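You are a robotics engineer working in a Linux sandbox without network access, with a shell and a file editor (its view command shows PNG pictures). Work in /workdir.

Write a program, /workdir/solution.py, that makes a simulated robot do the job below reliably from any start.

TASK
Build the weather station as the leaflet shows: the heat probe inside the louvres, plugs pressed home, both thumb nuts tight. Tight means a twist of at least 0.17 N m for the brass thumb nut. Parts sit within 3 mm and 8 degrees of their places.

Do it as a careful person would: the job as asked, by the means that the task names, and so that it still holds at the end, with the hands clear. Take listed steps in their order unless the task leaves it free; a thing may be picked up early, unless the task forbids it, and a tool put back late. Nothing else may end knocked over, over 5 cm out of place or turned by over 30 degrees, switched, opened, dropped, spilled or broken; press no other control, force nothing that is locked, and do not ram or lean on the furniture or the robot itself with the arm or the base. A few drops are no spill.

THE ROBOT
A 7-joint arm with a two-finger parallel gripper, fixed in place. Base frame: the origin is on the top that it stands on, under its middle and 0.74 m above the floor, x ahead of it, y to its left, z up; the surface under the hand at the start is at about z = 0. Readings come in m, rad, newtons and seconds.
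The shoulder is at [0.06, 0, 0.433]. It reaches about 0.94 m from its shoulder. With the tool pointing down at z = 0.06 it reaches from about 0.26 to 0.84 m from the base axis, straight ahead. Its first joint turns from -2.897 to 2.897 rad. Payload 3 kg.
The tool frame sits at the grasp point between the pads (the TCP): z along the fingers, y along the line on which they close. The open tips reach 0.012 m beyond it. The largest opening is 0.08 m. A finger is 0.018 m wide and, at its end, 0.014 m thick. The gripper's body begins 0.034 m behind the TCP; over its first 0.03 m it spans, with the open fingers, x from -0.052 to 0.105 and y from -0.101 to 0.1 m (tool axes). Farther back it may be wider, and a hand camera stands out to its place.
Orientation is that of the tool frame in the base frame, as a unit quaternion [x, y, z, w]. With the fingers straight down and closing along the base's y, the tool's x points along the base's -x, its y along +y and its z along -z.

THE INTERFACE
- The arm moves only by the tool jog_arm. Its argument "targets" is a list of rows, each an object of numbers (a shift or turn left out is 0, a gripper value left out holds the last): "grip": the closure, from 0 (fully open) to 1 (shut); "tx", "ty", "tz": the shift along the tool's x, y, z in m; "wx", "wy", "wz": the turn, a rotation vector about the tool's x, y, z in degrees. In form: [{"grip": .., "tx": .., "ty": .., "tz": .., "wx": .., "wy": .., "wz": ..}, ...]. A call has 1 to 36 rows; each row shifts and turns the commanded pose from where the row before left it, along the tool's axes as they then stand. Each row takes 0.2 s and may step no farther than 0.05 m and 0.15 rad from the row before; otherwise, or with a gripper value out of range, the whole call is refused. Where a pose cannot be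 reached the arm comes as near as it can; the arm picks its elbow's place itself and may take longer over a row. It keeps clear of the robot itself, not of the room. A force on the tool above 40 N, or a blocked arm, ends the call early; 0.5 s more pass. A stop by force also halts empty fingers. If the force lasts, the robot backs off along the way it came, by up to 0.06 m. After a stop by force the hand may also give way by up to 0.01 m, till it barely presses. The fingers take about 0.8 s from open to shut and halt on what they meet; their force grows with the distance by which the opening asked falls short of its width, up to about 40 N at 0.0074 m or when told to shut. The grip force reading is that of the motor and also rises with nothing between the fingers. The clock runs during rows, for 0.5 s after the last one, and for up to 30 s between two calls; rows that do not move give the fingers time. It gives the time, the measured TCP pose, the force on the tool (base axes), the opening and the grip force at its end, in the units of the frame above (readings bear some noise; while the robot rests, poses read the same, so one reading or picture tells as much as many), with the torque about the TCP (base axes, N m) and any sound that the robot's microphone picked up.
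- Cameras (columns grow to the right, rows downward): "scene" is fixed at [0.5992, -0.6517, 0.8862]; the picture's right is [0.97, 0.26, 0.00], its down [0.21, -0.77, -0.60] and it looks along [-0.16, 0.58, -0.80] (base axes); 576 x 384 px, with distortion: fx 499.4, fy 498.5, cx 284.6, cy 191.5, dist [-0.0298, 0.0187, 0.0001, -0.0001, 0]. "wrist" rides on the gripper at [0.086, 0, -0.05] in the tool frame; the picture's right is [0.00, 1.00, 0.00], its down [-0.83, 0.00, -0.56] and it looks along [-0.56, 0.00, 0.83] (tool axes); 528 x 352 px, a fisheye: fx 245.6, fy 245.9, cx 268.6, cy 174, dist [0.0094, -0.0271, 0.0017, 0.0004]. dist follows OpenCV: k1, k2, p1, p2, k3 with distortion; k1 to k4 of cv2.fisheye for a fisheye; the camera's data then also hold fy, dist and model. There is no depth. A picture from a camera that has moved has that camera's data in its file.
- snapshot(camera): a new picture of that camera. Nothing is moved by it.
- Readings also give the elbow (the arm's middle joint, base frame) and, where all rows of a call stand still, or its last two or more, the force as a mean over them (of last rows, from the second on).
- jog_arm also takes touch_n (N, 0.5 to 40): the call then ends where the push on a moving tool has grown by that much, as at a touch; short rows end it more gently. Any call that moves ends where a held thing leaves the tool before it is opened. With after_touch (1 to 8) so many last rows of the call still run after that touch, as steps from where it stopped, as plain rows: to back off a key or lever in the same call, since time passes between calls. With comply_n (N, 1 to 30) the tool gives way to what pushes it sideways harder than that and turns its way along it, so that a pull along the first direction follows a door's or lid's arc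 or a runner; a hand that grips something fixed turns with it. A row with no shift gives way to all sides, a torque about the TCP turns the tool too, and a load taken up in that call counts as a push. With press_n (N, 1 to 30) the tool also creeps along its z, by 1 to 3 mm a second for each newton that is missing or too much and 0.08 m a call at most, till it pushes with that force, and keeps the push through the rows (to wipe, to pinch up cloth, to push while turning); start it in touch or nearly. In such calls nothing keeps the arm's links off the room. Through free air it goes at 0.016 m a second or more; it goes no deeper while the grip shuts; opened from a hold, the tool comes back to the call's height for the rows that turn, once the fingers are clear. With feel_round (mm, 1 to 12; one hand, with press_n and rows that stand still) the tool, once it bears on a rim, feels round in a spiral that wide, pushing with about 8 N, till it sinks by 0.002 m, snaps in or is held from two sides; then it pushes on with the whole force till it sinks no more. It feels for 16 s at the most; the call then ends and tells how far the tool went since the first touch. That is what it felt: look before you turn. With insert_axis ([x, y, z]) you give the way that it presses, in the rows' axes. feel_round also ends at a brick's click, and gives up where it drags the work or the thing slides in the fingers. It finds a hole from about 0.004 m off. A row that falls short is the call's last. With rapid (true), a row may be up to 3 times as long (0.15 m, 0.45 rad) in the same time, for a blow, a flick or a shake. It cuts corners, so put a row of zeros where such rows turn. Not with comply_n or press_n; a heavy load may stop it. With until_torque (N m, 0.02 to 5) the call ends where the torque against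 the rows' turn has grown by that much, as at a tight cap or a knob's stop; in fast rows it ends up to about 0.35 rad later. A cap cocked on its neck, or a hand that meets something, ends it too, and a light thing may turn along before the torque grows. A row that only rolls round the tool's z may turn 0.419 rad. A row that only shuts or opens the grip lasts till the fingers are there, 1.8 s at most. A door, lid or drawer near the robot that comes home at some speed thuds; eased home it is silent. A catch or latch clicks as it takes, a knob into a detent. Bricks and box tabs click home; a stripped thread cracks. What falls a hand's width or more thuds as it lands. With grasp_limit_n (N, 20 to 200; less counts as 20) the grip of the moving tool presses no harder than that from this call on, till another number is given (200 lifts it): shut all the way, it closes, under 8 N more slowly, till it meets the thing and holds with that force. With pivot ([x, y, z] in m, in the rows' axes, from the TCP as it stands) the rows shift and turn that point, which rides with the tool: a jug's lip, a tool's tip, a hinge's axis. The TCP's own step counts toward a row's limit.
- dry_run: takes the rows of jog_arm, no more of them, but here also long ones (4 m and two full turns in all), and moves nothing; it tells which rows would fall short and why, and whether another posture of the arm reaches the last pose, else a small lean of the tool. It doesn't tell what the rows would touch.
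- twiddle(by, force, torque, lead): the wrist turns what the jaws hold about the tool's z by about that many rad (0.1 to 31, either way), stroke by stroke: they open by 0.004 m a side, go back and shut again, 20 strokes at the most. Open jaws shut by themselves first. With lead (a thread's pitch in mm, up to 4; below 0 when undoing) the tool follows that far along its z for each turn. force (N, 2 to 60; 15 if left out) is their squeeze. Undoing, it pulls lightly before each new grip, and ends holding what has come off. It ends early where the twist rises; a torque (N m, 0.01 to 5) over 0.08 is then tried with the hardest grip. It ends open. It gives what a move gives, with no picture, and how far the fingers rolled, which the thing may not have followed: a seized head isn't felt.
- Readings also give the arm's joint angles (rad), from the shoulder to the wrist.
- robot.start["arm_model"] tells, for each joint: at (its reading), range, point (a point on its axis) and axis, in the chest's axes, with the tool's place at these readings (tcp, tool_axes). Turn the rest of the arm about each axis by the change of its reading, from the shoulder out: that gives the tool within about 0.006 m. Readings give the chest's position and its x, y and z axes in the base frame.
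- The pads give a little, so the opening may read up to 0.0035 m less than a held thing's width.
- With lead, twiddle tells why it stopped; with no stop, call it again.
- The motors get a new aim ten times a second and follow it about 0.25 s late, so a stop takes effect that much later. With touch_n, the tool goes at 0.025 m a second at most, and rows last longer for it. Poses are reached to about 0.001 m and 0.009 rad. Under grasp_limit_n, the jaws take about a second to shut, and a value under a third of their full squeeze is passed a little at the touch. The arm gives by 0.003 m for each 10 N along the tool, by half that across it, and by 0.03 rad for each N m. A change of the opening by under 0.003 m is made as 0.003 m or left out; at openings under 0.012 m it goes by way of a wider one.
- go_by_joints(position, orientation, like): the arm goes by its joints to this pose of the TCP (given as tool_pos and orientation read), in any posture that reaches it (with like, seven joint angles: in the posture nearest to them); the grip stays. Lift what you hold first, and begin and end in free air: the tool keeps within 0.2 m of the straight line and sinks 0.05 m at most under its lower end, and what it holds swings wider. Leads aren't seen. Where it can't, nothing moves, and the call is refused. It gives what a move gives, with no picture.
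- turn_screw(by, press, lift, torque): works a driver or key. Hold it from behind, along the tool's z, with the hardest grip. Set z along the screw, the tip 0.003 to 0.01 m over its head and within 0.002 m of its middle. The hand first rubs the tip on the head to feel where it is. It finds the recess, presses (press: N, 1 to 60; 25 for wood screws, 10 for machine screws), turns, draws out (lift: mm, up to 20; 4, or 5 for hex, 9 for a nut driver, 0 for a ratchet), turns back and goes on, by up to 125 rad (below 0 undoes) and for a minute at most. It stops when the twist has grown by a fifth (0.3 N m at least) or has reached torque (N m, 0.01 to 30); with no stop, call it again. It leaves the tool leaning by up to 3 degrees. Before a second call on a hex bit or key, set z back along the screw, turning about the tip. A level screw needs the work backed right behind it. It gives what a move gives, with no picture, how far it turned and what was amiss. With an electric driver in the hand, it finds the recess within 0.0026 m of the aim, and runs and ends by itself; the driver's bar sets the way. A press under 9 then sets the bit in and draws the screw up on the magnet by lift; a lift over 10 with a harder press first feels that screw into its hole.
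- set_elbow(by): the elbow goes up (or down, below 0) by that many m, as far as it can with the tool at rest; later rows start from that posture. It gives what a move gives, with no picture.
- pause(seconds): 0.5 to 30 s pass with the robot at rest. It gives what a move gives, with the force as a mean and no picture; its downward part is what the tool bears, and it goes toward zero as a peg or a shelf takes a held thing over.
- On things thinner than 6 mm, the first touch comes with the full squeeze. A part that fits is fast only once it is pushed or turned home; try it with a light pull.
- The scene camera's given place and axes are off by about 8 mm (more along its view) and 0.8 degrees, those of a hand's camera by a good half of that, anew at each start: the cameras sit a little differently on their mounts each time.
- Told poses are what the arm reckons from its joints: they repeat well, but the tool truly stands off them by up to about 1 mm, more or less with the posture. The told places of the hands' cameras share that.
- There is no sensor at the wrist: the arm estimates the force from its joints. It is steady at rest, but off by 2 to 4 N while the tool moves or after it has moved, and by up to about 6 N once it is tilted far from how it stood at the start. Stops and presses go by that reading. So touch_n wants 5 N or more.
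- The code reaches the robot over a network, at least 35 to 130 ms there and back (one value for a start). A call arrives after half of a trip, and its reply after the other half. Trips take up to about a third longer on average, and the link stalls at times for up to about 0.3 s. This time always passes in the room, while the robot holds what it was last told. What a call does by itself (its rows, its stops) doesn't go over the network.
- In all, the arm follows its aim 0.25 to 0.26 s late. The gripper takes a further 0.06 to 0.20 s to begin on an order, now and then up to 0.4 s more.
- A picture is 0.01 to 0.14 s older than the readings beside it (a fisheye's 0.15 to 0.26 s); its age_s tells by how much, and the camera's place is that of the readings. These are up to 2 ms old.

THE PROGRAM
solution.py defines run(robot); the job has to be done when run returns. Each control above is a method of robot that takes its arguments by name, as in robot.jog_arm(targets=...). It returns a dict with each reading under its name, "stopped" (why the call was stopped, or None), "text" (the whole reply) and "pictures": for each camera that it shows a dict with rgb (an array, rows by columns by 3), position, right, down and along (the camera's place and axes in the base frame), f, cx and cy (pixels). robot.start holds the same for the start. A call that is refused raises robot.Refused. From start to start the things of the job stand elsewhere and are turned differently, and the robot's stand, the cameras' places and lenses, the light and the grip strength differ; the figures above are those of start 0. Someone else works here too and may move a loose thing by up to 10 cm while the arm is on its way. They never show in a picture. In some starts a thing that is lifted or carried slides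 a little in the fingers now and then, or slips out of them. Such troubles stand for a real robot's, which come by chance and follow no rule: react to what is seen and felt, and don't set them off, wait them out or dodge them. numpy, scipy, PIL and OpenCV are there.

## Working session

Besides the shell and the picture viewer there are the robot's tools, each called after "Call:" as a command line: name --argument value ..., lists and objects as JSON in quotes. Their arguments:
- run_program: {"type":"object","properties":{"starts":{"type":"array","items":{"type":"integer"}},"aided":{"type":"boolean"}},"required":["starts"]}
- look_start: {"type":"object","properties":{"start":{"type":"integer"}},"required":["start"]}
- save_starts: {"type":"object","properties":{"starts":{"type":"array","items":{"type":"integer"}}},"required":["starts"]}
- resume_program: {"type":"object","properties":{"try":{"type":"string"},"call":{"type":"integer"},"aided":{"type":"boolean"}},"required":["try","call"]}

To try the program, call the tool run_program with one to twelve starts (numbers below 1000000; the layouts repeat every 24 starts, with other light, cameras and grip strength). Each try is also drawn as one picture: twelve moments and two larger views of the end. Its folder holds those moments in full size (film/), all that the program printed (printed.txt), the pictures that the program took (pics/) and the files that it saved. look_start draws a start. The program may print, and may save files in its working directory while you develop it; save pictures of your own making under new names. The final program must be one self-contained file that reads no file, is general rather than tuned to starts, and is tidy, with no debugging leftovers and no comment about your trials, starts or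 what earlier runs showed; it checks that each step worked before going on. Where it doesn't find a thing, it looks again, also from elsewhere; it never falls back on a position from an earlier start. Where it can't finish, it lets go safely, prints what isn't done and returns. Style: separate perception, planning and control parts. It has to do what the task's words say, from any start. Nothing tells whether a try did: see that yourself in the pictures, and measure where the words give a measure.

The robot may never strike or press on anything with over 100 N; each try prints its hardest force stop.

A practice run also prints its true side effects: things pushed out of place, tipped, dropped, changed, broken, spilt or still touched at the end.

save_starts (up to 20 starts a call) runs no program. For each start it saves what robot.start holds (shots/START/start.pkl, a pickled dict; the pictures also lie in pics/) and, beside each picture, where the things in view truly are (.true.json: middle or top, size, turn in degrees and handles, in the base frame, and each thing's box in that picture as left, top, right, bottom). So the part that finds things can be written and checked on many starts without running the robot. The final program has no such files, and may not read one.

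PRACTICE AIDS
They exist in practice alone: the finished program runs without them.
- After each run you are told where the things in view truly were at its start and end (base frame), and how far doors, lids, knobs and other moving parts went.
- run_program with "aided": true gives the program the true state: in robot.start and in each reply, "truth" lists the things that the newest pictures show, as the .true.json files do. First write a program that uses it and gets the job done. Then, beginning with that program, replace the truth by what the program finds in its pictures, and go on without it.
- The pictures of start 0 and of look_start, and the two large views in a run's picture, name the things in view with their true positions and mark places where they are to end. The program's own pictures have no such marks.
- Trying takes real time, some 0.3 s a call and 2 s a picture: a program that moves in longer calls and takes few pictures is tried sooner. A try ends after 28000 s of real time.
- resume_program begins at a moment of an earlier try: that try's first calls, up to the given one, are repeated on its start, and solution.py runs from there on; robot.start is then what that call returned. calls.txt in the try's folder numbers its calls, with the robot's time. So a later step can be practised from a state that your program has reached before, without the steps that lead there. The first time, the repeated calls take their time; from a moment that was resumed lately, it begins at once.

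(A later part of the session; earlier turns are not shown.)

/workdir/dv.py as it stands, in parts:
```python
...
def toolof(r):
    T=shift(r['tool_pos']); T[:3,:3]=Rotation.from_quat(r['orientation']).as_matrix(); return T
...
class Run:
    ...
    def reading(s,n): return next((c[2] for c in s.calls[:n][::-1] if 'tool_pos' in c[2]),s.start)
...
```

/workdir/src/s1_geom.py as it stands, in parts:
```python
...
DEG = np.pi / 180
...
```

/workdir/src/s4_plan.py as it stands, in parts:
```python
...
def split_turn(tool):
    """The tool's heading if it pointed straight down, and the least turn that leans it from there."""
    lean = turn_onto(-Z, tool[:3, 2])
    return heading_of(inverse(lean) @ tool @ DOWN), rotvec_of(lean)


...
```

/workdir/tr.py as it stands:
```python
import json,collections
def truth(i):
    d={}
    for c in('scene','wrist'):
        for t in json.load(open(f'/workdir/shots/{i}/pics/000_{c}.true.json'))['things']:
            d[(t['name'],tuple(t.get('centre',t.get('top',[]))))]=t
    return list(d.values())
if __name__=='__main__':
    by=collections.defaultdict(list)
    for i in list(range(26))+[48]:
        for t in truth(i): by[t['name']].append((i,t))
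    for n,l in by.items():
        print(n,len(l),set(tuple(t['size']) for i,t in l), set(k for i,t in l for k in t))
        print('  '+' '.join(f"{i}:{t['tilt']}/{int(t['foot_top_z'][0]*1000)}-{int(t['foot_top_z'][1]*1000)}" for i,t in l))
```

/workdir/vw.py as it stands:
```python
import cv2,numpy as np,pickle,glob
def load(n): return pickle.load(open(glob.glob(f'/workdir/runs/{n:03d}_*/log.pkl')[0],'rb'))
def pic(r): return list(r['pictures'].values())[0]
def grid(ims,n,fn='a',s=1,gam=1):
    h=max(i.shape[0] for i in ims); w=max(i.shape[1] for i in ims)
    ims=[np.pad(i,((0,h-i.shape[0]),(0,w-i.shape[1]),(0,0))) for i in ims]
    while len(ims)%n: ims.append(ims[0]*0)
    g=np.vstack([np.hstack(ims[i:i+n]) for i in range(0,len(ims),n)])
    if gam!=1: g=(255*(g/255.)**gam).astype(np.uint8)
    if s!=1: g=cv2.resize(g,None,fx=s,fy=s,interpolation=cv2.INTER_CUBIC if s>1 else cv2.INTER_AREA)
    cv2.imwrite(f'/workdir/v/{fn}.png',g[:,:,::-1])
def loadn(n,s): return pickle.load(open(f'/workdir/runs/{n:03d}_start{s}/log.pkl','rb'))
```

```bash
cd /workdir && cat dv.py; cat lg.py
```

```text
import os; os.environ['OPENBLAS_NUM_THREADS']='1'
import glob,time,pickle,sys
for f in sorted(glob.glob('/workdir/src/s[0-9]*.py')): exec(compile(open(f).read(),f,'exec'))
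from vw import load,loadn,pic,grid
import tr
np.set_printoptions(suppress=True,linewidth=170,precision=3)
NAMES={'purple cell pack':CELL,'screen louvre':LOUVRE,'screen roof':ROOF,'cup wheel':CUP_WHEEL,'wind vane':VANE,'heat probe':PROBE,'smoke sniffer':SNIFFER,'logger board':LOGGER,'radio module':RADIO,'brass thumb nut':NUT,'cross arm':CROSS_ARM,'stub aerial':AERIAL,'solar panel':SOLAR}
def toolof(r):
    T=shift(r['tool_pos']); T[:3,:3]=Rotation.from_quat(r['orientation']).as_matrix(); return T
def tframe(T):
    hp=[t for t in T if t['name']=='heat probe'][0]
    return shift(hp['centre'][0],hp['centre'][1],0)@turn(Z*hp['yaw']*DEG)
def alltruth(L):
    d={}
    for r in L:
        for t in r.get('truth',[]): d[(t['name'],tuple(t.get('centre',[])))]=t
    return list(d.values())
def tthing(t):
    k=NAMES[t['name']]; P=turn(Z*t['yaw']*DEG); return Thing(k,placed(P,t['centre']-apply(P,k.shape.centre)))
def overlay(p,things,others=(),size=360,pad=12,whole=False,gam=0.7):
    if whole: s=size; M=np.array([[s,0,(s-1)/2],[0,s,(s-1)/2]],float); sz=tuple(np.int32(p.camera.size*s))
    else:
        al=np.clip(np.vstack([p.pixels(apply(t.pose,t.shape.corners)) for t in things[:1]]),0,p.camera.size)
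        c=(al.min(0)+al.max(0))/2; s=-size/((al.max(0)-al.min(0)).max()+2*pad); M=np.array([[s,0,size/2-s*c[0]],[0,s,size/2-s*c[1]]]); sz=(size,size)
    im=cv2.warpAffine(p.rgb,M,sz,flags=cv2.INTER_CUBIC); im=(255*(im/255.)**gam).astype(np.uint8)
    for i,t in enumerate(things):
        uv=p.pixels(apply(t.pose,Sight(t,p,[o for o in list(things)+list(others) if o is not t]).marks[0]))
        for q in uv*s+M[:,2]: cv2.circle(im,(int(q[0]*8),int(q[1]*8)),5,(0,255,255) if i==0 or whole else (255,0,255),-1,cv2.LINE_AA,3)
    return im
def label(im,t,y=12): cv2.putText(im,t,(2,y),0,0.42,(255,0,0),1,cv2.LINE_AA); return im
def survey10(s):
    L=loadn(10,s); cam=Camera(pic(L[0]),toolof(L[0]['last'])); c=pickle.load(open('/workdir/cal10.pkl','rb'))[s]
    cam.mount,cam.gains=c[:2]; P=[Picture(cam,pic(r),0.08) for r in L]; T=alltruth(L); F=tframe(T)
    mat=Thing(MAT,F@shift(-0.15,0.115,0))
    for p in P: p.mat=mat
    return P,mat,Thing(BASE,c[3][0][1]),T
def ortho(P,T,ra,rb,z,s=2,st=20,a=X,b=Y,n=Z,power=6):
    u,v=np.meshgrid(np.arange(*ra,1/s),np.arange(*rb,1/s)); W=apply(T,(u[...,None]*a+v[...,None]*b+z*n)*MM); acc=0; ws=1e-9
    for p in P:
        q=p.pixels(W); w=(sample(p.usable,q)*(0.25/norm(W-p.pose[:3,3]))**power)[...,None]; acc=acc+w*sample(p.rgb,q,cv2.INTER_CUBIC); ws=ws+w
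    im=(255*(acc/ws/255.)**0.7).astype(np.uint8); g=im.copy()
    for x in range(ra[0],ra[1],st): cv2.line(g,(int((x-ra[0])*s),0),(int((x-ra[0])*s),3000),(255,0,0))
    for x in range(rb[0],rb[1],st): cv2.line(g,(0,int((x-rb[0])*s)),(3000,int((x-rb[0])*s)),(255,0,0))
    im=cv2.addWeighted(im,.8,g,.2,0)
    for x in range(ra[0],ra[1],st): cv2.putText(im,str(x),(int((x-ra[0])*s),12),0,0.36,(255,255,0))
    for x in range(rb[0],rb[1],st): cv2.putText(im,str(x),(0,int((x-rb[0])*s)),0,0.36,(255,255,0))
    return im

def against(t,T):
    c=[u for u in T if NAMES.get(u['name']) is t.kind]
    if not c: return 'no truth'
    u=min(c,key=lambda u:norm(t.centre-u['centre'])); z=apply(t.pose,t.shape.corners)[:,2]
    return f"d={((t.centre-u['centre'])*1000).round(1)} yaw {wrap(heading_of(t.pose)/DEG-u['yaw'],360/t.kind.symmetry):.1f} tilt {tilt_of(t.pose)/DEG:.1f}/{u['tilt']} foot {(z.min()-u['foot_top_z'][0])*1000:.1f}"
ORDER=[ROOF]+[LOUVRE]*5+[CELL,LOGGER,SOLAR,PROBE,VANE,NUT,NUT,CROSS_ARM,CUP_WHEEL,AERIAL,SNIFFER,RADIO]

OPT={}
exec(compile(open('/workdir/devtail.py').read(),'devtail.py','exec'))
class Run:
    def __init__(s,n,st):
        s.dir=glob.glob(f'/workdir/runs/{n:03d}_*start{st}')[0]; R=pickle.load(open(s.dir+'/rec.pkl','rb')); s.start,s.calls,s.marks=R['start'],R['calls'],R['marks']
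        s.cam=Camera(s.start['pictures']['wrist'],toolof(s.start)); s.states=[m for m in s.marks if m[0]=='state']; s.shows=[m for m in s.marks if m[0]=='show']; s.mat=None
        s.shots=[i+1 for i,c in enumerate(s.calls) if c[0]=='snapshot']
        if s.states: S=s.states[0][2]; s.cam.mount,s.cam.gains,s.cam.told_mount,s.mat=S['mount'],S['gains'],S['told'],unpk(S['mat'])
    def rgb(s,n): return cv2.imread(sorted([f for f in glob.glob(s.dir+'/pics/*.png') if '/000_' not in f],key=lambda f:int(f.split('/')[-1].split('_')[0]))[-len(s.shots):][s.shots.index(n)])[:,:,::-1].copy()
    def reading(s,n): return next((c[2] for c in s.calls[:n][::-1] if 'tool_pos' in c[2]),s.start)
    def pic(s,n): return Picture(s.cam,dict(s.calls[n-1][2]['pictures']['wrist'],rgb=s.rgb(n),n=n),s.reading(n)['finger_gap'],s.mat)
    def truth(s,n): return s.calls[n-1][2].get('truth',[])
    def state(s,n): return [m for m in s.states if m[1]<=n][-1][2]
    def shown(s,m):
        P=[]
        for n,tool,gap,load in m[4]:
            p=s.pic(n)
            if np.allclose(tool,np.eye(4)): p=p.in_hand()
            p.load=[unpk(l) for l in load]; P.append(p)
        return unpk(m[3]),P,[unpk(o) for o in m[5]],unpk(m[6])
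    def sheet(s,a,b,cols=3,sc=0.7): grid([label(s.rgb(n),str(n)) for n in s.shots if a<=n<=b],cols,s=sc,gam=0.8)
def bench_of(R,n):
    st=R.state(n); b=Bench(unpk(st['mat'])); b.loose=[unpk(t) for t in st['loose']]; b.built={SEATS[i]:t for i,t in st['built'].items()}; b.base=unpk(st['base']); return b
"""lg.py RUN START [a b] [v]: compact log; a,b = first and last step"""
import sys, re, glob
run, start = sys.argv[1:3]
a, b = (int(sys.argv[3]), int(sys.argv[4])) if len(sys.argv) > 4 else (-1, 99)
limit = int(sys.argv[5]) if len(sys.argv) > 5 else 1500
out, step, cur = [], -1, ""
def flush():
    global cur
    if a <= step <= b and cur: print(cur[:limit] + (" ...(%d)" % len(cur) if len(cur) > limit else ""))
    cur = ""
def nums(s): return [float(x) for x in re.findall(r"-?\d+\.?\d*", s)]
last = prev = ""
for line in open(f"runs/{int(run):03d}_start{start}/log.txt"):
    m = re.match(r"(\d+) (\d+)s +(\S+) ?(.*)", line)
    if not m: cur += " |" + line.strip()[:100]; continue
    call, t, tag, rest = m.groups()
    if tag == "=====":
        flush(); step = int(rest.split()[0]); cur = f"#{call} {t}s == {rest}:"
    elif tag == "poke":
        v = nums(rest); cur += (" P" if last != "poke" else "") + f"({v[0]:.1f},{v[1]:.1f},{v[2]:.1f})" * (rest != prev) + (f"t{v[3]:.0f}" if v[3:] and v[3] > 3 else ""); prev = rest
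    elif tag == "s": cur += " " + rest
    elif tag == "st": v = nums(rest.replace("-", " -", 1) if False else rest); cur += " " + rest
    elif tag == "held":
        v = nums(rest); cur += f" h{v[0]:.2f}"
    elif tag == "base":
        v = nums(rest); cur += f" b{v[0]:.2f}" if v[0] < 2 else f" b[{v[0]:.0f}]{v[1]:.2f}"
    elif tag == "seen":
        v = nums(rest); cur += f" seen{v[0]:.2f}/{v[1]:.2f}"
    elif tag == "take":
        v = nums(rest); cur += f" take(c{v[0]:.1f} w{v[1]:.0f} l{v[3]:.0f} p{v[4]:.0f})"
    elif tag == "search":
        v = nums(rest); cur += f" search({rest.split('[')[0].strip()[:6]} {v[4]:.2f})"
    elif tag == "~": cur += " ~" + rest.replace("heard: ", "").strip("[]'")[:25]
    elif tag == "SETBACK": cur += f" !!{rest} #{call}\n   "
    elif tag == "shut": pass
    elif tag == "feel": cur += " FEEL"
    elif tag == "print": cur += ""
    elif tag == "host": cur += f" host{nums(rest)[0]:.2f}"
    elif tag == "after": cur += f" after{nums(rest)[0]:.2f} " + rest.split("T d=")[-1] * ("T d" in rest)
    elif tag == "find": cur += " find(" + " ".join(rest.split(" T ")[0].split()[1:]) + ")"
    else: cur += f" {tag} {rest[:110]};"
    last = tag
flush()
```

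```bash
cd /workdir && cat > l.sh <<'E'
#!/bin/bash
python /workdir/lg.py "$@" | sed -E 's/ (h|b|host)0\.[4-9][0-9]//g; s/ -?[0-9]\.[0-9]\/[0-9]+//g; s/ seen[0-9.]+\/0\.[5-9][0-9]//g'
E
chmod +x l.sh; ./l.sh 19 121 -1 4; echo; ./l.sh 19 101 -1 7 1200; grep -n "seen" runs/019_start121/log.txt | sed -n 9,24p
```

```text
 calib 11 [1.3 -0.4 -2.8 -0.6 0. 0.1] [-1.4 2.6 -0.2 0. 0.2 -0.1]; find(screen roof 0.68) find(screen louvre 0.69) find(screen louvre 0.56) find(screen louvre 0.56) find(screen louvre 0.56) find(screen louvre 0.56) find(heat probe 0.71) find(radio module 0.67) find(screen louvre 0.56) find(screen louvre 0.56) find(screen louvre 0.51) find(screen louvre 0.50)
#25 49s == 0 smoke sniffer real 669 cpu 131: plan 364; take(c0.8 w19 l-10 p-10) P(-0.5,0.3,8.5) FEEL P(0.6,-0.3,1.4)(0.6,-0.5,1.6) ~snap
#62 145s == 1 heat probe real 879 cpu 148: plan 368; take(c2.1 w14 l40 p40) P(0.9,0.1,9.9) FEEL ~snap P(-0.9,-2.2,0.0)
#86 211s == 2 logger board real 1016 cpu 174: plan 24; take(c1.4 w28 l20 p20) P(-0.3,0.6,8.6) FEEL P(-2.0,-0.7,1.7)(-2.3,-0.7,1.8) ~snap
#124 278s == 3 cell pack real 1155 cpu 183: plan 20; take(c2.9 w44 l31 p20) stopped stopped in row 10: the held thing left the tool; the commanded pose is now ; !!it slipped out of the fingers #137
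    search(cell p 1.04) search(cell p 0.93) plan 380; take(c5.8 w44 l-20 p70) set down 27.18 1.00 40.00; search(cell p 1.12) search(cell p 1.02) !!it lay awkwardly #179
    b[8]0.60 plan 24; take(c3.1 w44 l40 p40) P(0.3,-0.4,2.0)(0.2,-0.5,1.0) after0.58 
#214 489s == 4 radio module real 1533 cpu 232: plan 76; take(c1.1 w26 l10 p10) P(0.2,0.4,6.1) FEEL ~snap P(0.5,0.1,0.3)

 calib 11 [3.7 -1.9 2. -0.1 0.1 -0.4] [-4.6 -1.8 -0. 0. 0.1 0.6]; find(heat probe 0.69) find(smoke sniffer 0.57) find(radio module 0.57) find(smoke sniffer 0.57) find(radio module 0.57)
#25 47s == 0 smoke sniffer real 566 cpu 112: plan 70; take(c1.3 w19 l20 p20) P(0.0,0.0,10.7) FEEL ~snap P(1.2,-1.9,1.7)
#52 129s == 1 heat probe real 740 cpu 126: plan 408; take(c2.1 w14 l40 p40) P(0.3,-0.0,9.6) FEEL P(-2.2,0.8,0.9)(-2.0,0.7,0.8) ~snap
#89 203s == 2 logger board real 908 cpu 144: plan 29; take(c1.5 w28 l20 p20) P(-0.5,-0.4,7.9) FEEL P(1.9,0.2,1.0)(2.2,0.1,1.0) ~snap
#125 266s == 3 cell pack real 1049 cpu 153: plan 8; take(c2.5 w44 l20 p20) P(0.6,0.1,5.5) FEEL P(1.6,-1.2,-0.4)(1.6,-1.2,-0.3) after0.66 
#156 332s == 4 radio module real 1211 cpu 171: plan 66; take(c1.7 w18 l-0 p0) P(-0.0,0.1,6.1) FEEL P(-0.3,1.1,6.4) P(-0.5,0.3,5.9) FEEL ~snap P(-0.3,0.3,-0.2)
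#189 400s == 5 screen louvre real 1396 cpu 181: plan 138; take(c1.6 w56 l-1 p0) P(0.4,0.3,94.9)(0.2,0.3,51.4) after0.70 
#216 456s == 6 screen louvre real 1518 cpu 196: plan 182; take(c1.3 w56 l0 p0) P(-0.1,-0.3,79.8)(0.1,-0.3,35.3) after0.69 
#243 504s == 7 screen louvre real 1609 cpu 204: plan 84; take(c2.2 w56 l0 p0) P(-0.1,0.0,65.5)(-0.0,-0.9,21.1) b0.34 after0.11  b0.33 after0.13  !!it did not sit right #274
    plan 186; take(c1.2 w56 l0 p0) P(0.3,0.1,65.3)(0.4,0.1,33.8) b0.27 after0.04  b0.32 after0.12  !!it did not sit right #305
    b[8]0.53 plan 162; take(c2.7 w56 l-10 p-10) P(0.4,-0.3,65.5)(0.8,-0.6,46.9) b0.28 after0.03  b0.31 after0.07  !!it did not sit right #343
    plan 204; take(c3.1 w56 l50 p50) seen-1.16/0.25 search(screen 0.64) search(screen 0.55) !!it was not where it had been #359
    b[8]0.57 plan 630; take(c0.7 w56 l-0 p0) P(-0.9,0.3,65.5)(-0.6,0.2,47.1) b0.25 after0.05  b0.30 after0.08  !!it did not sit right #396
    plan 202; take(c3.0 w56 l40 p40) seen-1.01/0.04 search(screen 0.58) search(screen 0.46) search(screen 0.71) search(screen 0.65) !!it was not where it had been #424
    b[8]0.46 find(screen louvre 0.47) find(screen louvre 0.47) find(screen louvre 0.47) fin ...(3167)
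98:153 353s seen 1.07 0.74 [-3.7 -0.7 -1.8 -0.2 0.1 -0.1] 
100:156 359s seen 1.03 0.69 [-0.3 -0.1 -0.2 -0. 1.1 -0.1] 
113:190 449s seen 1.04 0.78 [0.7 -1.6 -2.7 -0.1 0.2 0.2] 
115:193 454s seen 1.07 0.71 [0.2 0.1 0.4 0.1 -0.5 -0.2] 
131:218 501s seen 0.97 0.75 [1.2 -2.4 -2.8 -0.1 0.2 -0.8] 
132:221 506s seen 0.99 0.72 [-0.2 0.1 0.6 0.1 -0. 0.1] 
149:244 558s seen 0.72 0.82 [1.4 0.2 -1.7 -0.6 0.6 -0.1] 
150:247 564s seen 0.75 0.81 [-0. -0. 0.1 -0.3 -0. -0.] 
165:269 608s seen 1.09 0.76 [0.5 -0.3 -2. -1.2 0.3 0.] 
166:272 613s seen 0.95 0.76 [-0.1 0.1 0.3 0.1 0.2 -0.] 
183:300 670s seen 1.21 0.78 [0.1 -1.3 -1.2 -0.4 0.1 0.] 
184:303 675s seen 1.11 0.83 [-0.1 -0. 0.1 -0.1 0.1 -0.] 
204:337 751s seen 0.82 0.74 [0.4 0.2 -1.5 -0.2 0.5 -0.2] 
205:340 756s seen 0.67 0.72 [-0.2 -0. -0.2 -0.4 0.6 -0.1] 
222:368 820s seen 0.88 0.57 [-2.8 1.2 -2.1 -0.9 -0.1 1.1] 
223:371 826s seen 0.86 0.78 [0.1 -0.8 1.8 -0. -0.5 -0.3] 
```

```bash
cd /workdir && for s in 100 115; do ./l.sh 19 $s -1 99 1800; echo; done
```

```text
 calib 11 [1.9 -1.8 2.8 -0.6 0.5 -0.3] [-5.1 3.5 0.3 0. 0.1 0.3]; find(radio module 0.66) find(radio module 0.66)
#25 48s == 0 smoke sniffer real 603 cpu 112: plan 121; take(c1.5 w19 l-0 p0) h0.39 P(0.2,-0.5,8.4) FEEL P(-0.7,-1.1,2.4)(-0.6,-1.1,2.4) ~snap
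#61 136s == 1 heat probe real 801 cpu 129: plan 486; take(c2.0 w14 l40 p40) P(-0.4,0.4,7.6) FEEL ~snap P(-0.7,0.6,-0.1)
#87 196s == 2 logger board real 913 cpu 147: plan 46; take(c0.6 w52 l10 p10) seen0.74/0.44 P(-0.1,-0.4,7.2) FEEL P(-0.2,-1.2,2.0)(-0.1,-1.1,2.0) ~snap
#123 258s == 3 cell pack real 1066 cpu 156: plan 4; take(c3.8 w44 l20 p20) ~thud stopped stopped in row 11: the held thing left the tool; the commanded pose is now ; !!it slipped out of the fingers #138
    search(cell p 1.11) search(cell p 1.13) plan 20; take(c3.3 w44 l40 p40) P(-0.2,-0.1,2.7)(0.5,0.1,1.8) after0.62 
#185 375s == 4 radio module real 1291 cpu 180: plan 12; take(c2.9 w26 l-28 p10) P(-1.4,-0.2,6.2) FEEL ~snap P(-1.4,1.3,-0.5)
#211 428s == 5 screen louvre real 1405 cpu 188: plan 80; take(c2.0 w56 l4 p0) P(-0.0,-0.3,95.0)(0.1,-0.7,50.8) after0.68 
#238 485s == 6 screen louvre real 1531 cpu 202: plan 136; take(c1.5 w56 l-1 p0) P(-0.1,-0.3,79.6)(0.2,-0.3,35.9) after0.69 
#265 536s == 7 screen louvre real 1632 cpu 209: plan 132; take(c1.5 w56 l10 p10) P(0.6,-0.2,64.6)(0.5,-0.5,28.7) after0.77 
#289 582s == 8 screen louvre real 1718 cpu 218: plan 62; take(c2.5 w56 l10 p10) P(0.1,-0.5,49.4)(-0.1,-0.5,15.1) after0.72 
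#316 637s == 9 screen louvre real 1819 cpu 228: plan 40; take(c2.3 w56 l37 p40) P(-0.3,-0.8,35.2)(0.6,-0.6,1.4) after0.78 
#341 682s == 10 screen roof real 1920 cpu 236: plan 10; take(c1.7 w20 l20 p20) P(-0.9,-0.1,20.0)(-0.6,0.1,-0.6) after0.77 
#370 754s == 11 thumb nut real 2182 cpu 264: plan 308; take(c0.9 w25 l10 p10) P(-0.3,-0.6,8.7)(-0.7,-0.9,5.4) nut 0.68 [0.8 0.7 4.4] ; stopped stopped in row 18: the force on the tool passed its limit at 40 N (the read; stopped stopped in row 1: the force on the tool passed its limit at 40 N (the readi; nut 0.68 [1. 1.4 3.2] ; stopped stopped in row 10: the force on the tool passed its limit at 40 N (the read; nut 0.67 [-0.4 0.9 1.] ; 0.02@-88 0.03@-88 0.00@-87 0.00@-88 0.03@-88 0.02@-87 0.01@-87 nut 0.70 [1.5 1. -0.5] ; 0.00@-88 0.05@-88 0.03@-88 0.07@-88 -0.11@-31! -0.15@-22! -0.14@-23! nut 0.69 [1.4 1.1 -1.1] ;
#505 1087s == 12 thumb nut real 3365 cpu 295: plan 552; take(c1.2 w25 l20 p20) P(0.1,-0.4,7.7)(0.0,-1.0,6.2) nut 0.69 [1. -0.1 6.2] ; stopped stopped in row 19: the force on the tool passed its limit at 40 N (the read; nut 0.71 [1.2 -0.1 4.9] ; stopped stopped in row 25: the force on the tool passed its limit at 40 N (the read; nut 0.71 [1.3 -0.1 3.6] ; stopped stopped in row 36: the force on the tool passed its limit at 40 N (the read; nut 0.70 [1.3 -0.2 1.9] ; stopped stopped in row 24: the force on the tool passed its limit at 40 N (the read; nut 0.68 [1.2 -0.4 0.4] ; -0.01@-88 0.05@-88 -0.02@-88 0.00@-88 0.06@-88 -0.04@-19! -0.17@-36! nut 0.66 [1.2 -0.5 -0.4] ; -0.08@-18! nut 0.68 [1.2 -0.4 -0.8] ;
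#626 1405s == 13 solar panel real 4136 cpu 326: plan 55; take(c2.7 w40 l24 p30) P(-0.5,-0.1,7.8)(-0.5,-0.2,-1.7) -3.0/-0 -4.2/-1 -5.1/-1 !!it did not sit right #658
    plan 107; take(c1.3 w52 l30 p30) !!it lay otherwise than it had seemed #662
    b[8]0.54 plan 12; take(c2.9 w52 l28 p40) P(0.2,-0.7,7.8)(-0.1,-0.6,-1.9) -3.0/-1 -3.9/-1 -4.9/-1 -6.2/-1 !!it did not sit right #701
    plan 107; take(c1.3 w52 l30 p30) seen0.23/0.30 search(solar  0.79) search(solar  0.79) !!it was not where it had been #717
    b[8]0.55 plan 32; take(c15.5 w14 l20 p110) set down 80.83 1.76 30.00; search(solar  0.97) search(solar  0.98) !!it lay awkwardly #750
    plan 102; take(c6.4 w52 l32 p-40) P(0.5,1.6,8.9) FEEL stopped stopped in row 7: the arm was blocked (forearm on something outside); the c; host0.39 P(0.5,1.9,8.5) P(0.3,0.8,10.7) FEEL host0.29 P(0.9,2.2,0.2)(0.6,2.3,-0.3) !!it lay awkwardly #793
    b[8]0.56 plan 86; take(c1.6 w52 l30 p30) P(0.0,0.1,9.2) FEEL P(-0.7,0.1,-1.5)(-0.7,0.2,-1.5) ~snap
#846 1942s == 14 stub aerial real 5285 cpu 494: plan 468; take(c0.8 w8 l20 p20) seen0.85/0.44 stopped stopped in row 4: the held thing left the tool; the commanded pose is now t; !!it slipped out of the fingers #861
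    search(stub a 0.98) search(stub a 0.87) plan 20; take(c16.5 w13 l25 p120) set down 101.24 2.49 20.00; search(stub a 1.13) search(stub a 1.18) !!it lay awkwardly #902
    b[8]0.54 plan 62; take(c6.7 w8 l-13 p80) seen1.12/0.43 h0.38 h0.38 h0.27 P(1.0,-0.4,4.7)(1.6,-1.1,-0.3) !!it lay awkwardly #939
    plan 502; take(c0.8 w8 l20 p20) seen0.18/0.10 search(stub a 1.04) search(stub a 0.80) !!it was not where it had been #956
    b[8]0.55 plan 4; take(c24.4 w49 l20 p-77) !!it slipped out of the fingers #974
    search(stub a 0.99) search(stub a 0.92) plan 8; take(c24.6 w49 l0 p97) seen0.93/0.44 seen0.79/0.31 set down 93.95 2.27 0.00; search(stub a 1.09) search(stub a 1.13) !!it lay awkwardly #1014
    b[8]0.56 plan 44; take(c9.5 w8 l-4 p90) host0.32 host0.35 P(0.2,0.3,5.5) FEEL h0.35 host0.33 P(-3.7,6.8,0.5)t6 host0.36 set down 83.80 1.19 10.00; search(stub a 1.14) search(stub a 1.19) !!it could not be put in as it was held #1078
    plan 44; take(c10.2 w8 l-3 p90) host0.34 h0.39 host0.34 P(-0.2,-0.1,8.6) FEEL host0.36 P(-2.9,-5.4,0.9) h0.37 host0.34 P(0.4,-0.6,13.6) FEEL h0.31 host0.31 P(0.2,-5.3,-4.8) h0.37 host0.35 P(0.6,-0.9,5.8) FEEL h0.38 P(2.7,-4.5,-3.2) h0.37 host0.34 P(-0.2,1.2,5.0)(-0.2,1.0,5.1) !!it lay awkwardly #1135
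    b[8]0.57 plan 406; take(c0.7 w8 l19 p20) seen0.13/0.18 search(stub a 0.90) search(stub a 0 ...(2901)

 elbow [0.45 -0.2 -0.8 2.61 -0.23 0.68 -0.16] [0.08, -0.056, 0.7541]; elbow [0.45 -0.2 -0.8 2.61 -0.23 0.68 -0.16] [0.08, -0.056, 0.7541] [-0.1 0.2 0. 0. 0. 0.]; calib 11 [3.7 3.8 1.5 0. 0.3 -0.5] [-4.7 2.9 -0.2 -0.2 0.2 0.7]; find(screen louvre 0.67) find(screen louvre 0.61) find(screen louvre 0.61) find(screen louvre 0.61) find(cross arm 0.67) find(logger board 0.71) find(smoke sniffer 0.62) find(radio module 0.62) find(screen louvre 0.61) find(screen louvre 0.61) find(screen louvre 0.56) find(smoke sniffer 0.62) find(radio module 0.61)
#26 48s == 0 smoke sniffer real 688 cpu 136: plan 206; take(c1.3 w19 l-10 p-10) P(-0.1,0.1,9.3) FEEL ~snap P(1.0,-1.9,-0.5)
#52 125s == 1 heat probe real 817 cpu 151: plan 434; take(c2.1 w14 l40 p40) P(0.8,-0.2,9.0) FEEL P(-1.9,-1.3,0.2)(-1.9,-1.1,0.2) ~snap
#89 204s == 2 logger board real 996 cpu 169: plan 38; take(c0.7 w52 l10 p10) P(-0.4,0.2,2.5)(-0.1,0.3,1.6) ~snap
#125 261s == 3 cell pack real 1107 cpu 177: plan 68; take(c3.5 w44 l10 p10) set down 0.40 0.78 10.00; search(cell p 1.10) search(cell p 1.02) !!it lay awkwardly #154
    plan 154; take(c4.0 w44 l1 p0) set down 0.76 0.73 0.00; search(cell p 1.10) search(cell p 1.03) !!it lay awkwardly #183
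    b[8]0.58 plan 20; take(c3.1 w44 l40 p40) P(0.0,0.7,1.5)(0.2,0.6,-0.0) after0.69 
#220 481s == 4 radio module real 1496 cpu 225: plan 4; take(c1.9 w18 l15 p0) P(-0.2,-0.4,6.3) FEEL ~snap P(-0.2,0.1,0.3)
#246 527s == 5 screen louvre real 1603 cpu 232: plan 138; take(c1.6 w56 l-1 p0) P(0.1,-0.2,94.7)(0.2,-0.2,51.8) after0.68 
#273 584s == 6 screen louvre real 1717 cpu 247: plan 182; take(c1.3 w56 l0 p0) P(-0.3,0.4,79.9)(-0.0,1.4,36.3) after0.70 
#300 634s == 7 screen louvre real 1810 cpu 255: plan 152; take(c1.4 w56 l-0 p0) P(-0.5,-0.4,65.1)(-0.0,-0.5,22.2) after0.69 
#327 688s == 8 screen louvre real 1904 cpu 265: plan 130; take(c0.8 w56 l1 p0) P(-0.0,0.1,50.6)(0.5,0.1,4.3) after0.63 
#354 738s == 9 screen louvre real 2006 cpu 276: plan 10; take(c3.5 w29 l19 p20) !!the hand touched something #358
    plan 8; take(c3.9 w29 l20 p20) !!the hand touched something #362
    b[8]0.62 plan 8; take(c4.8 w29 l10 p10) !!the hand touched something #374
    plan 12; take(c4.0 w29 l20 p20) !!the hand touched something #378
    b[8]0.62 plan 8; take(c4.9 w29 l10 p10) !!the hand touched something #391
    plan 12; take(c4.1 w29 l20 p20) !!the hand touched something #395
    b[8]0.64 plan 88; take(c1.6 w56 l27 p30) !!it lay otherwise than it had seemed #417
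    plan 44; take(c2.2 w56 l-10 p-10) h0.36 elbow [1.82 0.5 -1.07 2.38 0.71 0.47 0.18] [0.0841, 0.1981, 0.6917]; elbow [1.47 0.3 -0.76 2.43 0.24 0.36 0.52] [0.132, 0.144, 0.717] [0.2 -0.7 -0.7 -0.1 -0. -0.1]; P(0.1,0.7,34.2)(-0.0,0.7,-0.3) after0.70 
#446 986s == 10 screen roof real 2669 cpu 362: take(c4.6 w16 l40 p40) seen0.84/0.31 h0.23 set down 27.76 0.94 20.00; search(cup wh 1.06) search(cup wh 1.00) plan 10; take(c1.4 w20 l20 p20) P(-0.3,0.2,28.1) FEEL P(1.9,0.6,0.6)(1.8,0.6,0.6) after0.65 
#509 1165s == 11 thumb nut real 3222 cpu 434: plan 273; take(c0.8 w25 l0 p0) P(0.4,-0.3,9.6) FEEL P(1.7,0.2,5.6) nut 0.64 [0.1 0. 6.6] ; stopped stopped in row 10: the force on the tool passed its limit at 40 N (the read; nut 0.62 [-1.1 -1. 4.2] ; stopped stopped in row 17: the force on the tool passed its limit at 40 N (the read; nut 0.65 [-1. -0.4 3.5] ; stopped stopped in row 13: the force on the tool passed its limit at 40 N (the read; nut 0.61 [-0.5 -0.5 1.2] ; -0.01@-43 -0.02@-43 -0.02@-43 0.06@-42 -0.06@-6! 0.07@-42 -0.09@8! nut 0.61 [-0.8 0.5 0.7] ;
#611 1466s == 12 thumb nut real 4258 cpu 469: plan 520; take(c0.8 w25 l-0 p0) seen0.54/0.09 search(thumb  1.22) search(thumb  1.04) !!it was not where it had been #627
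    plan 858; take(c0.7 w25 l10 p10) P(0.0,-0.4,8.2)(0.2,-0.4,5.9) nut 0.69 [-1.3 0.7 6.9] ; stopped stopped in row 19: the force on the tool passed its limit at 40 N (the read; nut 0.65 [-1.2 0.7 5.9] ; stopped stopped in row 7: the force on the tool passed its limit at 40 N (the readi; nut 0.62 [-1.2 0.7 5.2] ; stopped stopped in row 31: the force on the tool passed its limit at 40 N (the read; nut 0.59 [-1. 0.6 4.2] ; stopped stopped in row 7: the force on the tool passed its limit at 40 N (the readi; nut 0.64 [-1.4 0.8 3.6] ; stopped stopped in row 35: the force on the tool passed its limit at 40 N (the read; nut 0.61 [-1.3 0.7 1.4] ; stopped stopped in row 19: the force on the tool passed its limit at 40 N (the read; nut 0.62 [-1. 0.7 1.2] ; 0.04@-11! 0.20@-42 -0.04@-10! nut 0.59 [-0.9 0.7 1.1] ;
#736 1815s == 13 solar panel real 5170 cpu 524: plan 16; take(c1.3 w52 l30 p30) P(-0.2,0.6,12.8) FEEL P(2.1,-0.9,0.5)(1.9,-0.8,0.4) ~snap
#776 1889s == 14 stub aerial real 5335 cpu 535: plan 506; take(c0.8 w8 l20 p20) seen0.83/0.42 P(0.1,-0.4,5.8)(-0.0,-0.1,1.2) ~snap
#811 1963s == 15 cross arm real 5505 cpu 561: plan 22; take(c0.3 w14 l0 p0) P(0.5,0.5,8.1)(0.5,0.4,1.4) ~snap
#849 2022s == 16 wind vane real 5649 cpu 568: plan 290; take(c0.3 w16 l10 p10) P(-0.2,-0.0,6.5)(-0.1,-0.1,1.1) after0.64 
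#881 2081s == 17 cup wheel real 5781 cpu 586: plan 730; take(c0.3 w16 l0 p0) P(0.3,-0.3,7.1)(0.1,-0.1,0.5) after0.71  END real 5919 cpu 600;
```

```bash
cd /workdir && for s in 120 104 105; do ./l.sh 19 $s -1 99 1000 | sed -E 's/stopped stopped in row ([0-9]+): the force on the tool passed[^;]*;/F40r\1/g; s/ real ([0-9]+) cpu [0-9]+/ r\1/; s/ plan [0-9]+;//g; s/take\([^)]*\)/T/g; s/elbow[^;]*;//g; s/calib[^;]*;//' | grep -E "nut|!!|^ " ; echo; done
```

```text
  find(radio module 0.61) find(radio module 0.61)
#95 216s == 2 logger board r991: T set down 0.68 1.81 40.00; search(logger 0.77) search(logger 0.84) !!it lay awkwardly #125
    T h0.37 P(0.1,0.8,6.8) FEEL P(-0.0,0.6,1.8)(-0.1,0.7,1.8) ~snap
#195 417s == 4 radio module r1390: T !!it lay otherwise than it had seemed #199
    T P(-0.4,-0.1,6.9) FEEL ~snap P(1.0,-1.2,0.3)
#391 824s == 11 thumb nut r2350: T P(-0.7,-0.1,7.3)(-1.1,-0.1,6.2) nut 0.72 [0.5 -0. 5.3] ; F40r13 nut 0.69 [-2.5 0.1 4.3] ; F40r19 nut 0.70 [-2.4 0.5 0.9] ; 0.03@-87 0.03@-87 -0.02@-87 -0.02@-87 -0.04@-87 0.01@-87 0.01@-87 nut 0.66 [0.2 0.6 0.1] ; -0.03@-87 0.00@-87 0.02@-87 0.11@-87 -0.07@-31! 0.13@-87 0.00@-8! nut 0.66 [0.5 0.5 -1.] ;
#524 1173s == 12 thumb nut r3591: T P(-0.5,-0.3,7.3)(-0.7,-0.7,6.2) nut 0.67 [0.1 -0.1 4.9] ; F40r9 nut 0.72 [0.4 -0. 2.6] ; F40r32 nut 0.69 [0.4 -0. 1.1] ; 0.01@-87 -0.01@-87 0.04@-87 0.02@-87 0.04@-87 -0.02@-87 -0.02@-87 nut 0.70 [0.2 0.6 0.5] ; -0.03@-87 0.00@-87 0.03@-87 -0.17@-23! -0.03@-49! 0.01@-50! nut 0.68 [-0. 0.3 -0.3] ;
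#746 1693s == 16 wind vane r4841: T seen0.70/0.10 search(wind v 0.85) search(wind v 0.88) !!it was not where it had been #765
    T P(-0.1,0.2,13.1) FEEL P(-0.6,1.8,0.8)(-0.8,1.8,0.8) after0.62 

  find(smoke sniffer 0.70) find(radio module 0.60) find(radio module 0.60)
#161 330s == 4 radio module r1265: T h0.29 set down 6.37 2.14 30.00; search(radio  0.67) search(radio  0.64) !!it lay awkwardly #191
    T P(-0.3,0.1,6.8) FEEL ~snap P(0.7,-1.6,0.2)
#388 778s == 11 thumb nut r2292: T P(-0.2,-1.1,9.3) FEEL P(0.8,-1.1,5.1)(0.9,-1.2,5.1) nut 0.73 [0.1 0.1 5.5] ; F40r31 nut 0.75 [-1.8 0.4 3.7] ; F40r33 nut 0.75 [-2.5 0.5 1.5] ; nut 0.75 [-1.5 1.8 1.5] ; nut 0.73 [-1.7 1.8 0.8] ; -0.06@-134 -0.01@-133 -0.01@-134 0.13@-133 -0.19@-65! -0.07@-93! -0.07@-57! nut 0.74 [-1.8 1.8 0.2] ;
#499 1078s == 12 thumb nut r3369: T P(-0.3,-1.4,8.5)(-0.2,-1.9,6.1) nut 0.72 [-0.1 -0.1 6.3] ; F40r20 nut 0.73 [-0.2 -0.1 5.3] ; F40r20 nut 0.74 [-0.3 -0. 3.9] ; F40r7 nut 0.74 [-0.2 -0.1 2.4] ; F40r20 nut 0.72 [-0.1 -0.1 1.2] ; -0.03@-134 0.02@-135 -0.02@-135 0.06@-106! -0.15@-110! -0.20@-66! nut 0.73 [-0.2 -0.1 0.3] ;

  find(screen louvre 0.72) find(cross arm 0.71) find(logger board 0.69) find(radio module 0.60) find(radio module 0.60)
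#170 340s == 4 radio module r1203: T set down 0.54 1.67 50.00; search(radio  0.74) search(radio  0.62) !!it lay awkwardly #199
    T P(-0.8,-0.5,5.8) FEEL ~snap P(-0.7,-0.1,0.1)
#307 622s == 8 screen louvre r1732: T search(screen 0.74) search(screen 0.64) !!it was not where it had been #323
    T seen0.70/0.46 seen0.64/0.37 !!the grip missed #335
    b[8]0.63 T search(screen 0.97) search(screen 0.60) !!it was not where it had been #359
    T search(screen 0.78)   search(screen 0.54) !!it was not where it had been #376
    b[8]0.61 T search(screen 0.94) search(screen 0.60) !!it was not where it had been #398
    T P(-0.2,0.2,50.0)(-0.1,0.2,13.0) after0.70 
#516 1193s == 11 thumb nut r3105: T P(-0.2,-0.6,6.9)(0.2,-0.5,6.7) nut 0.65 [-0.5 -0.3 6.7] ; F40r9 nut 0.65 [-1. -0.9 4.3] ; F40r32 nut 0.64 [-0.8 -0.7 4.4] ; F40r21 nut 0.62 [-0.4 -1.2 2.8] ; F40r4 nut 0.60 [-0.8 -0.8 0.9] ; 0.04@38! 0.18@-43 F40r3 !!a move was stopped #600
    nut 0.61 [-0.6 -0.7 0.7] ; -0.12@-8! 0.15@-43 -0.01@38! nut 0.67 [-0.9 -1.1 1.2] ;
#625 1503s == 12 thumb nut r4075: T P(0.4,-0.1,7.4)(-0.2,-0.0,6.1) nut 0.67 [-1.2 -0.7 7.5] ; F40r21 nut 0.64 [-1.1 -0.9 6.] ; nut 0.68 [-1.4 -0.5 2.1] ; F40r31 nut 0.64 [-1.2 -0.6 1.4] ; nut 0.64 [-0.9 0. 0.2] ; 0.00@17! 0.14@-44 F40r4 !!a move was stopped #707
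    nut 0.65 [-0.8 0.8 1.1] ; 0.05@32! -0.13@-35! 0.16@-44 nut 0.65 [-0.8 0.7 1.] ;
#732 1828s == 13 solar panel r5075: T h0.37 P(1.2,0.0,7.3)(1.2,0.1,-2.5) !!it lay awkwardly #762
    T P(-0.5,0.3,13.3) FEEL P(2.2,1.1,0.8)(2.5,1.2,0.8) ~snap
#902 2148s == 17 cup wheel r5787: T P(0.3,0.8,14.2) FEEL host0.33 P(5.4,-0.2,1.1) host0.27 P(0.6,0.7,12.8) FEEL host0.33 P(5.0,0.1,1.4) host0.31 P(1.0,0.7,11.8) FEEL host0.31 P(6.0,-0.1,1.1) host0.35 P(-0.3,0.9,12.3) FEEL host0.23 P(6.0,-0.6,0.3) host0.34 P(0.1,-0.8,12.3) FEEL host0.29 P(6.2,0.1,1.9) !!it did not go in #965
    P(-0.5,0.2,12.4) FEEL P(-1.4,-1.4,1.3)(-1.3,-1.6,1.4) after0.68  END r6284;
```

```bash
cd /workdir && cat > t50.py <<'E'
from dv import *
R=Run(int(sys.argv[1]),int(sys.argv[2])); a,b=int(sys.argv[3]),int(sys.argv[4])
for i in range(a,b):
    n,k,r=R.calls[i][:3]
    if n=='jog_arm' and ('press_n' in k or i and 'press_n' in R.calls[i-1][1] or 'press_n' in R.calls[i+1][1]):
        T=toolof(r); print(i+1,len(k['targets']),{x:v for x,v in k.items() if x!='targets'},'t',round(r['time_s'],1),(T[:3,3]*1000).round(1),round(split_turn(T)[0]/DEG),'F',np.round(r['ft_force'],0),'M',np.round(r['moment'],2),'gap',round(r['finger_gap']*1000,1),(r['stopped'] or '')[10:130])
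E
python t50.py 19 115 535 612
```

```text
540 7 {} t 1250.0 [396.1 284.5 135.3] 42 F [-1. -1.  1.] M [ 0.07 -0.05 -0.23] gap 33.8 
541 36 {'press_n': 8.0} t 1262.3 [396.  284.7 132.8] 42 F [-1. -1. -0.] M [ 0.02 -0.11 -0.14] gap 32.8 
542 36 {'press_n': 8.0} t 1274.1 [396.4 285.  130.4] 42 F [-1.  0.  1.] M [-0.01 -0.01 -0.04] gap 33.0 
543 36 {'press_n': 8.0} t 1286.2 [396.  285.2 129.5] 42 F [-1. -3.  6.] M [-0.07 -0.16 -0.18] gap 33.2 
544 36 {'press_n': 8.0} t 1289.5 [395.1 283.8 129.4] -11 F [-0. -1.  1.] M [ 0.11  0.05 -0.15] gap 33.0  row 10: the force on the tool passed its limit at 40 N (the readings are from after the stop); the commanded pose is no
545 1 {} t 1290.4 [395.2 283.9 129.5] -12 F [ 0. -1.  0.] M [ 0.07  0.05 -0.16] gap 33.0 
552 7 {} t 1305.5 [393.5 285.6 135.5] 41 F [-1. -0.  1.] M [ 0.06 -0.12 -0.16] gap 33.0 
553 36 {'press_n': 8.0} t 1317.5 [393.7 285.  132.6] 42 F [ 0. -1.  1.] M [ 0.09 -0.05 -0.14] gap 33.2 
554 36 {'press_n': 8.0} t 1323.6 [393.4 285.5 129.8] -15 F [-0. -2.  1.] M [ 0.1  -0.01 -0.04] gap 23.6  row 17: the force on the tool passed its limit at 40 N (the readings are from after the stop); the commanded pose is no
555 1 {} t 1325.1 [393.4 285.5 129.8] -15 F [-1. -1.  0.] M [ 0.18 -0.01 -0.06] gap 32.8 
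562 7 {} t 1340.0 [393.7 284.7 136.3] 41 F [-1. -2.  0.] M [ 0.28 -0.05 -0.14] gap 32.6 
563 36 {'press_n': 8.0} t 1351.8 [393.2 284.6 132.4] 41 F [-2. -0.  1.] M [ 0.04 -0.24 -0.11] gap 33.0 
564 36 {'press_n': 8.0} t 1364.0 [392.8 285.3 130. ] 41 F [-1. -1.  0.] M [ 0.11 -0.14 -0.19] gap 33.0 
565 36 {'press_n': 8.0} t 1368.6 [393.7 284.3 129.7] 41 F [-1. -1.  0.] M [ 0.13 -0.14 -0.14] gap 27.7  row 13: the force on the tool passed its limit at 40 N (the readings are from after the stop); the commanded pose is no
566 1 {} t 1369.6 [393.7 284.3 129.7] 41 F [-1. -1.  0.] M [ 0.13 -0.17 -0.16] gap 32.6 
575 1 {} t 1387.9 [392.9 284.5 135.2] 41 F [-0. -2.  0.] M [ 0.13 -0.01 -0.14] gap 24.0 
576 13 {'until_torque': 0.3, 'press_n': 8.0} t 1391.1 [393.  286.1 134.9] -43 F [-4. -2.  9.] M [ 0.3  -0.21 -0.22] gap 24.0 
577 1 {} t 1393.0 [393.  286.1 134.8] -43 F [-1. -2.  2.] M [ 0.21 -0.19 -0.21] gap 33.0 
580 1 {} t 1398.9 [393.3 284.8 135.5] 41 F [ 2. -2.  1.] M [ 0.07 -0.08 -0.23] gap 24.0 
581 13 {'until_torque': 0.3, 'press_n': 8.0} t 1402.5 [393.4 285.4 135.1] -43 F [-1.  0.  5.] M [ 0.28 -0.17 -0.09] gap 23.8 
582 1 {} t 1403.9 [393.3 285.3 135. ] -43 F [ 0. -1. -0.] M [ 0.1  -0.1  -0.07] gap 32.8 
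585 1 {} t 1409.7 [393.1 284.7 135.9] 41 F [-1. -1.  0.] M [ 0.12 -0.26 -0.13] gap 23.8 
586 13 {'until_torque': 0.3, 'press_n': 8.0} t 1412.9 [393.1 285.9 135.5] -43 F [-3.  1.  8.] M [ 0.09 -0.16 -0.11] gap 23.8 
587 1 {} t 1414.9 [393.1 285.9 135.5] -43 F [-1. -1.  0.] M [ 0.15 -0.24 -0.09] gap 32.8 
590 1 {} t 1420.7 [393.1 284.9 135.6] 41 F [-0. -2. -0.] M [ 0.07 -0.2  -0.11] gap 23.5 
591 13 {'until_torque': 0.3, 'press_n': 8.0} t 1424.0 [393.1 285.9 135.2] -42 F [-1. -4. 11.] M [ 0.22 -0.17 -0.07] gap 23.5 
592 1 {} t 1425.6 [393.1 285.9 135.2] -42 F [-1. -1.  0.] M [ 0.18 -0.1  -0.13] gap 33.5 
595 1 {} t 1431.6 [392.9 284.7 136.3] 41 F [ 0. -1.  0.] M [-0.01 -0.19 -0.15] gap 23.6 
596 13 {'until_torque': 0.3, 'press_n': 8.0} t 1435.2 [393.2 285.6 135.1] -6 F [-2. -1. -1.] M [ 0.25 -0.07 -0.24] gap 24.0  row 9: the torque grew by the amount asked; the commanded pose is now the measured one
597 1 {} t 1436.7 [393.2 285.6 135.1] -6 F [-1. -1. -1.] M [ 0.22 -0.09 -0.18] gap 33.0 
599 1 {} t 1440.3 [393.1 285.2 135.7] 41 F [ 1. -3.  1.] M [ 0.13 -0.06 -0.17] gap 23.8 
600 13 {'until_torque': 0.42, 'press_n': 8.0} t 1444.8 [393.1 286.2 131.6] -42 F [-2. -3.  8.] M [ 0.19 -0.16 -0.05] gap 23.6 
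601 1 {} t 1446.7 [393.1 286.2 131.6] -42 F [-1. -0. -0.] M [-0.01 -0.11 -0.12] gap 33.7 
604 1 {} t 1452.7 [392.7 285.  135.9] 41 F [ 1. -2.  0.] M [-0.05 -0.23 -0.13] gap 23.5 
605 13 {'until_torque': 0.3, 'press_n': 8.0} t 1455.5 [393.3 285.5 133.8] 8 F [-2. -1.  1.] M [ 0.26 -0.16 -0.31] gap 23.8  row 7: the torque grew by the amount asked; the commanded pose is now the measured one
606 1 {} t 1456.5 [393.3 285.5 133.7] 8 F [-1. -0.  0.] M [ 0.19 -0.17 -0.22] gap 32.8 
```

```bash
cd /workdir; grep -l twiddle runs/*/calls.txt; cat devexp.py | head -60
```

```text
runs/012_start4/calls.txt
runs/015_start2/calls.txt
runs/015_start7/calls.txt

def provoke(job,seat):
    """dev: drops the part in mid air, once per seat"""
    k=SEATS.index(seat); arm=job.arm
    if k in OPT.get('drops',()) and k not in OPT.setdefault('dropped',[]):
        OPT['dropped'].append(k); rng=np.random.default_rng(int(abs(arm.tool[0,3])*1e4)); p=arm.tool[:3,3]; q=job.bench.base.centre
        for _ in range(9):
            t=placed(arm.tool,np.r_[(p+(q-p)*rng.uniform(0,.8))[:2],rng.uniform(.1,.2)])
            if job.scout.go(t): break
        log('PROVOKED at',arm.tool[:3,3]); arm.set_gap(arm.gap+.01); arm.set_gap(0)
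```

```bash
cd /workdir
cat > t51.py <<'E'
from dv import *
for n,s in ((12,4),(15,2),(15,7)):
    R=Run(n,s)
    for i,c in enumerate(R.calls):
        if c[0]=='twiddle':
            r=c[2]; p=R.reading(i); tr_=[ (t['name'][:9],t['centre'],t['yaw']) for j in range(i,min(i+8,len(R.calls))) for t in R.calls[j][2].get('truth',[]) if 'nut' in t['name'] and t['centre'][2]>.1 or 'roof' in t['name']][-3:]
            print(n,s,i+1,c[1],'dt',round(r['time_s']-p['time_s'],1),[l for l in r['text'].splitlines() if ':' not in l[:22] or 'stop' in l][:2],tr_)
E
python t51.py | cut -c1-520 | head -24
```

```text
12 4 290 {'by': 1.4, 'force': 15, 'torque': 0.22, 'lead': 1} dt 3.2 ['stops so far: 6, the hardest at 46 N', 'stopped: the jaws are shut, and hold nothing'] [('screen ro', [0.516, 0.064, 0.02], -45.0), ('screen ro', [0.516, 0.064, 0.02], -45.0), ('screen ro', [0.516, 0.064, 0.02], -45.0)]
15 2 782 {'by': 1.4, 'force': 15, 'torque': 0.22, 'lead': 1} dt 7.5 [] [('screen ro', [0.434, 0.285, 0.117], -1.0), ('brass thu', [0.398, 0.285, 0.125], 42.0), ('brass thu', [0.47, 0.284, 0.13], -107.0)]
15 2 791 {'by': 1.4, 'force': 15, 'torque': 0.22, 'lead': 1} dt 7.5 [] [('screen ro', [0.434, 0.285, 0.117], -1.0), ('brass thu', [0.398, 0.285, 0.125], 42.0), ('brass thu', [0.47, 0.284, 0.13], 173.0)]
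15 2 800 {'by': 1.4, 'force': 15, 'torque': 0.22, 'lead': 1} dt 7.5 [] [('screen ro', [0.431, 0.284, 0.117], -1.0), ('brass thu', [0.396, 0.284, 0.125], 42.0), ('brass thu', [0.468, 0.283, 0.13], -18.0)]
15 2 807 {'by': 6.28, 'force': 15, 'torque': 0.22, 'lead': 1} dt 15.7 ['stopped: the twist at the wrist rose to the torque asked for'] [('screen ro', [0.423, 0.284, 0.117], -3.0), ('brass thu', [0.387, 0.286, 0.125], 40.0), ('brass thu', [0.459, 0.282, 0.13], -19.0)]
15 7 716 {'by': 1.4, 'force': 15, 'torque': 0.22, 'lead': 1} dt 7.2 ['stops so far: 1, the hardest at 40 N'] [('screen ro', [0.435, -0.036, 0.117], -44.0), ('brass thu', [0.461, -0.06, 0.13], 131.0), ('brass thu', [0.409, -0.01, 0.125], 92.0)]
15 7 725 {'by': 1.4, 'force': 15, 'torque': 0.22, 'lead': 1} dt 7.5 ['stops so far: 1, the hardest at 40 N'] [('screen ro', [0.435, -0.036, 0.117], -44.0), ('brass thu', [0.461, -0.06, 0.13], 51.0), ('brass thu', [0.409, -0.01, 0.125], 92.0)]
15 7 734 {'by': 1.4, 'force': 15, 'torque': 0.22, 'lead': 1} dt 7.5 ['stops so far: 1, the hardest at 40 N'] [('screen ro', [0.435, -0.036, 0.117], -44.0), ('brass thu', [0.461, -0.06, 0.13], -28.0), ('brass thu', [0.409, -0.01, 0.125], 92.0)]
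15 7 743 {'by': 6.28, 'force': 15, 'torque': 0.22, 'lead': 1} dt 15.3 ['stops so far: 1, the hardest at 40 N', 'stopped: the twist at the wrist rose to the torque asked for'] [('screen ro', [0.454, -0.068, 0.117], -34.0), ('brass thu', [0.484, -0.088, 0.129], -86.0), ('brass thu', [0.424, -0.047, 0.124], 102.0)]
```

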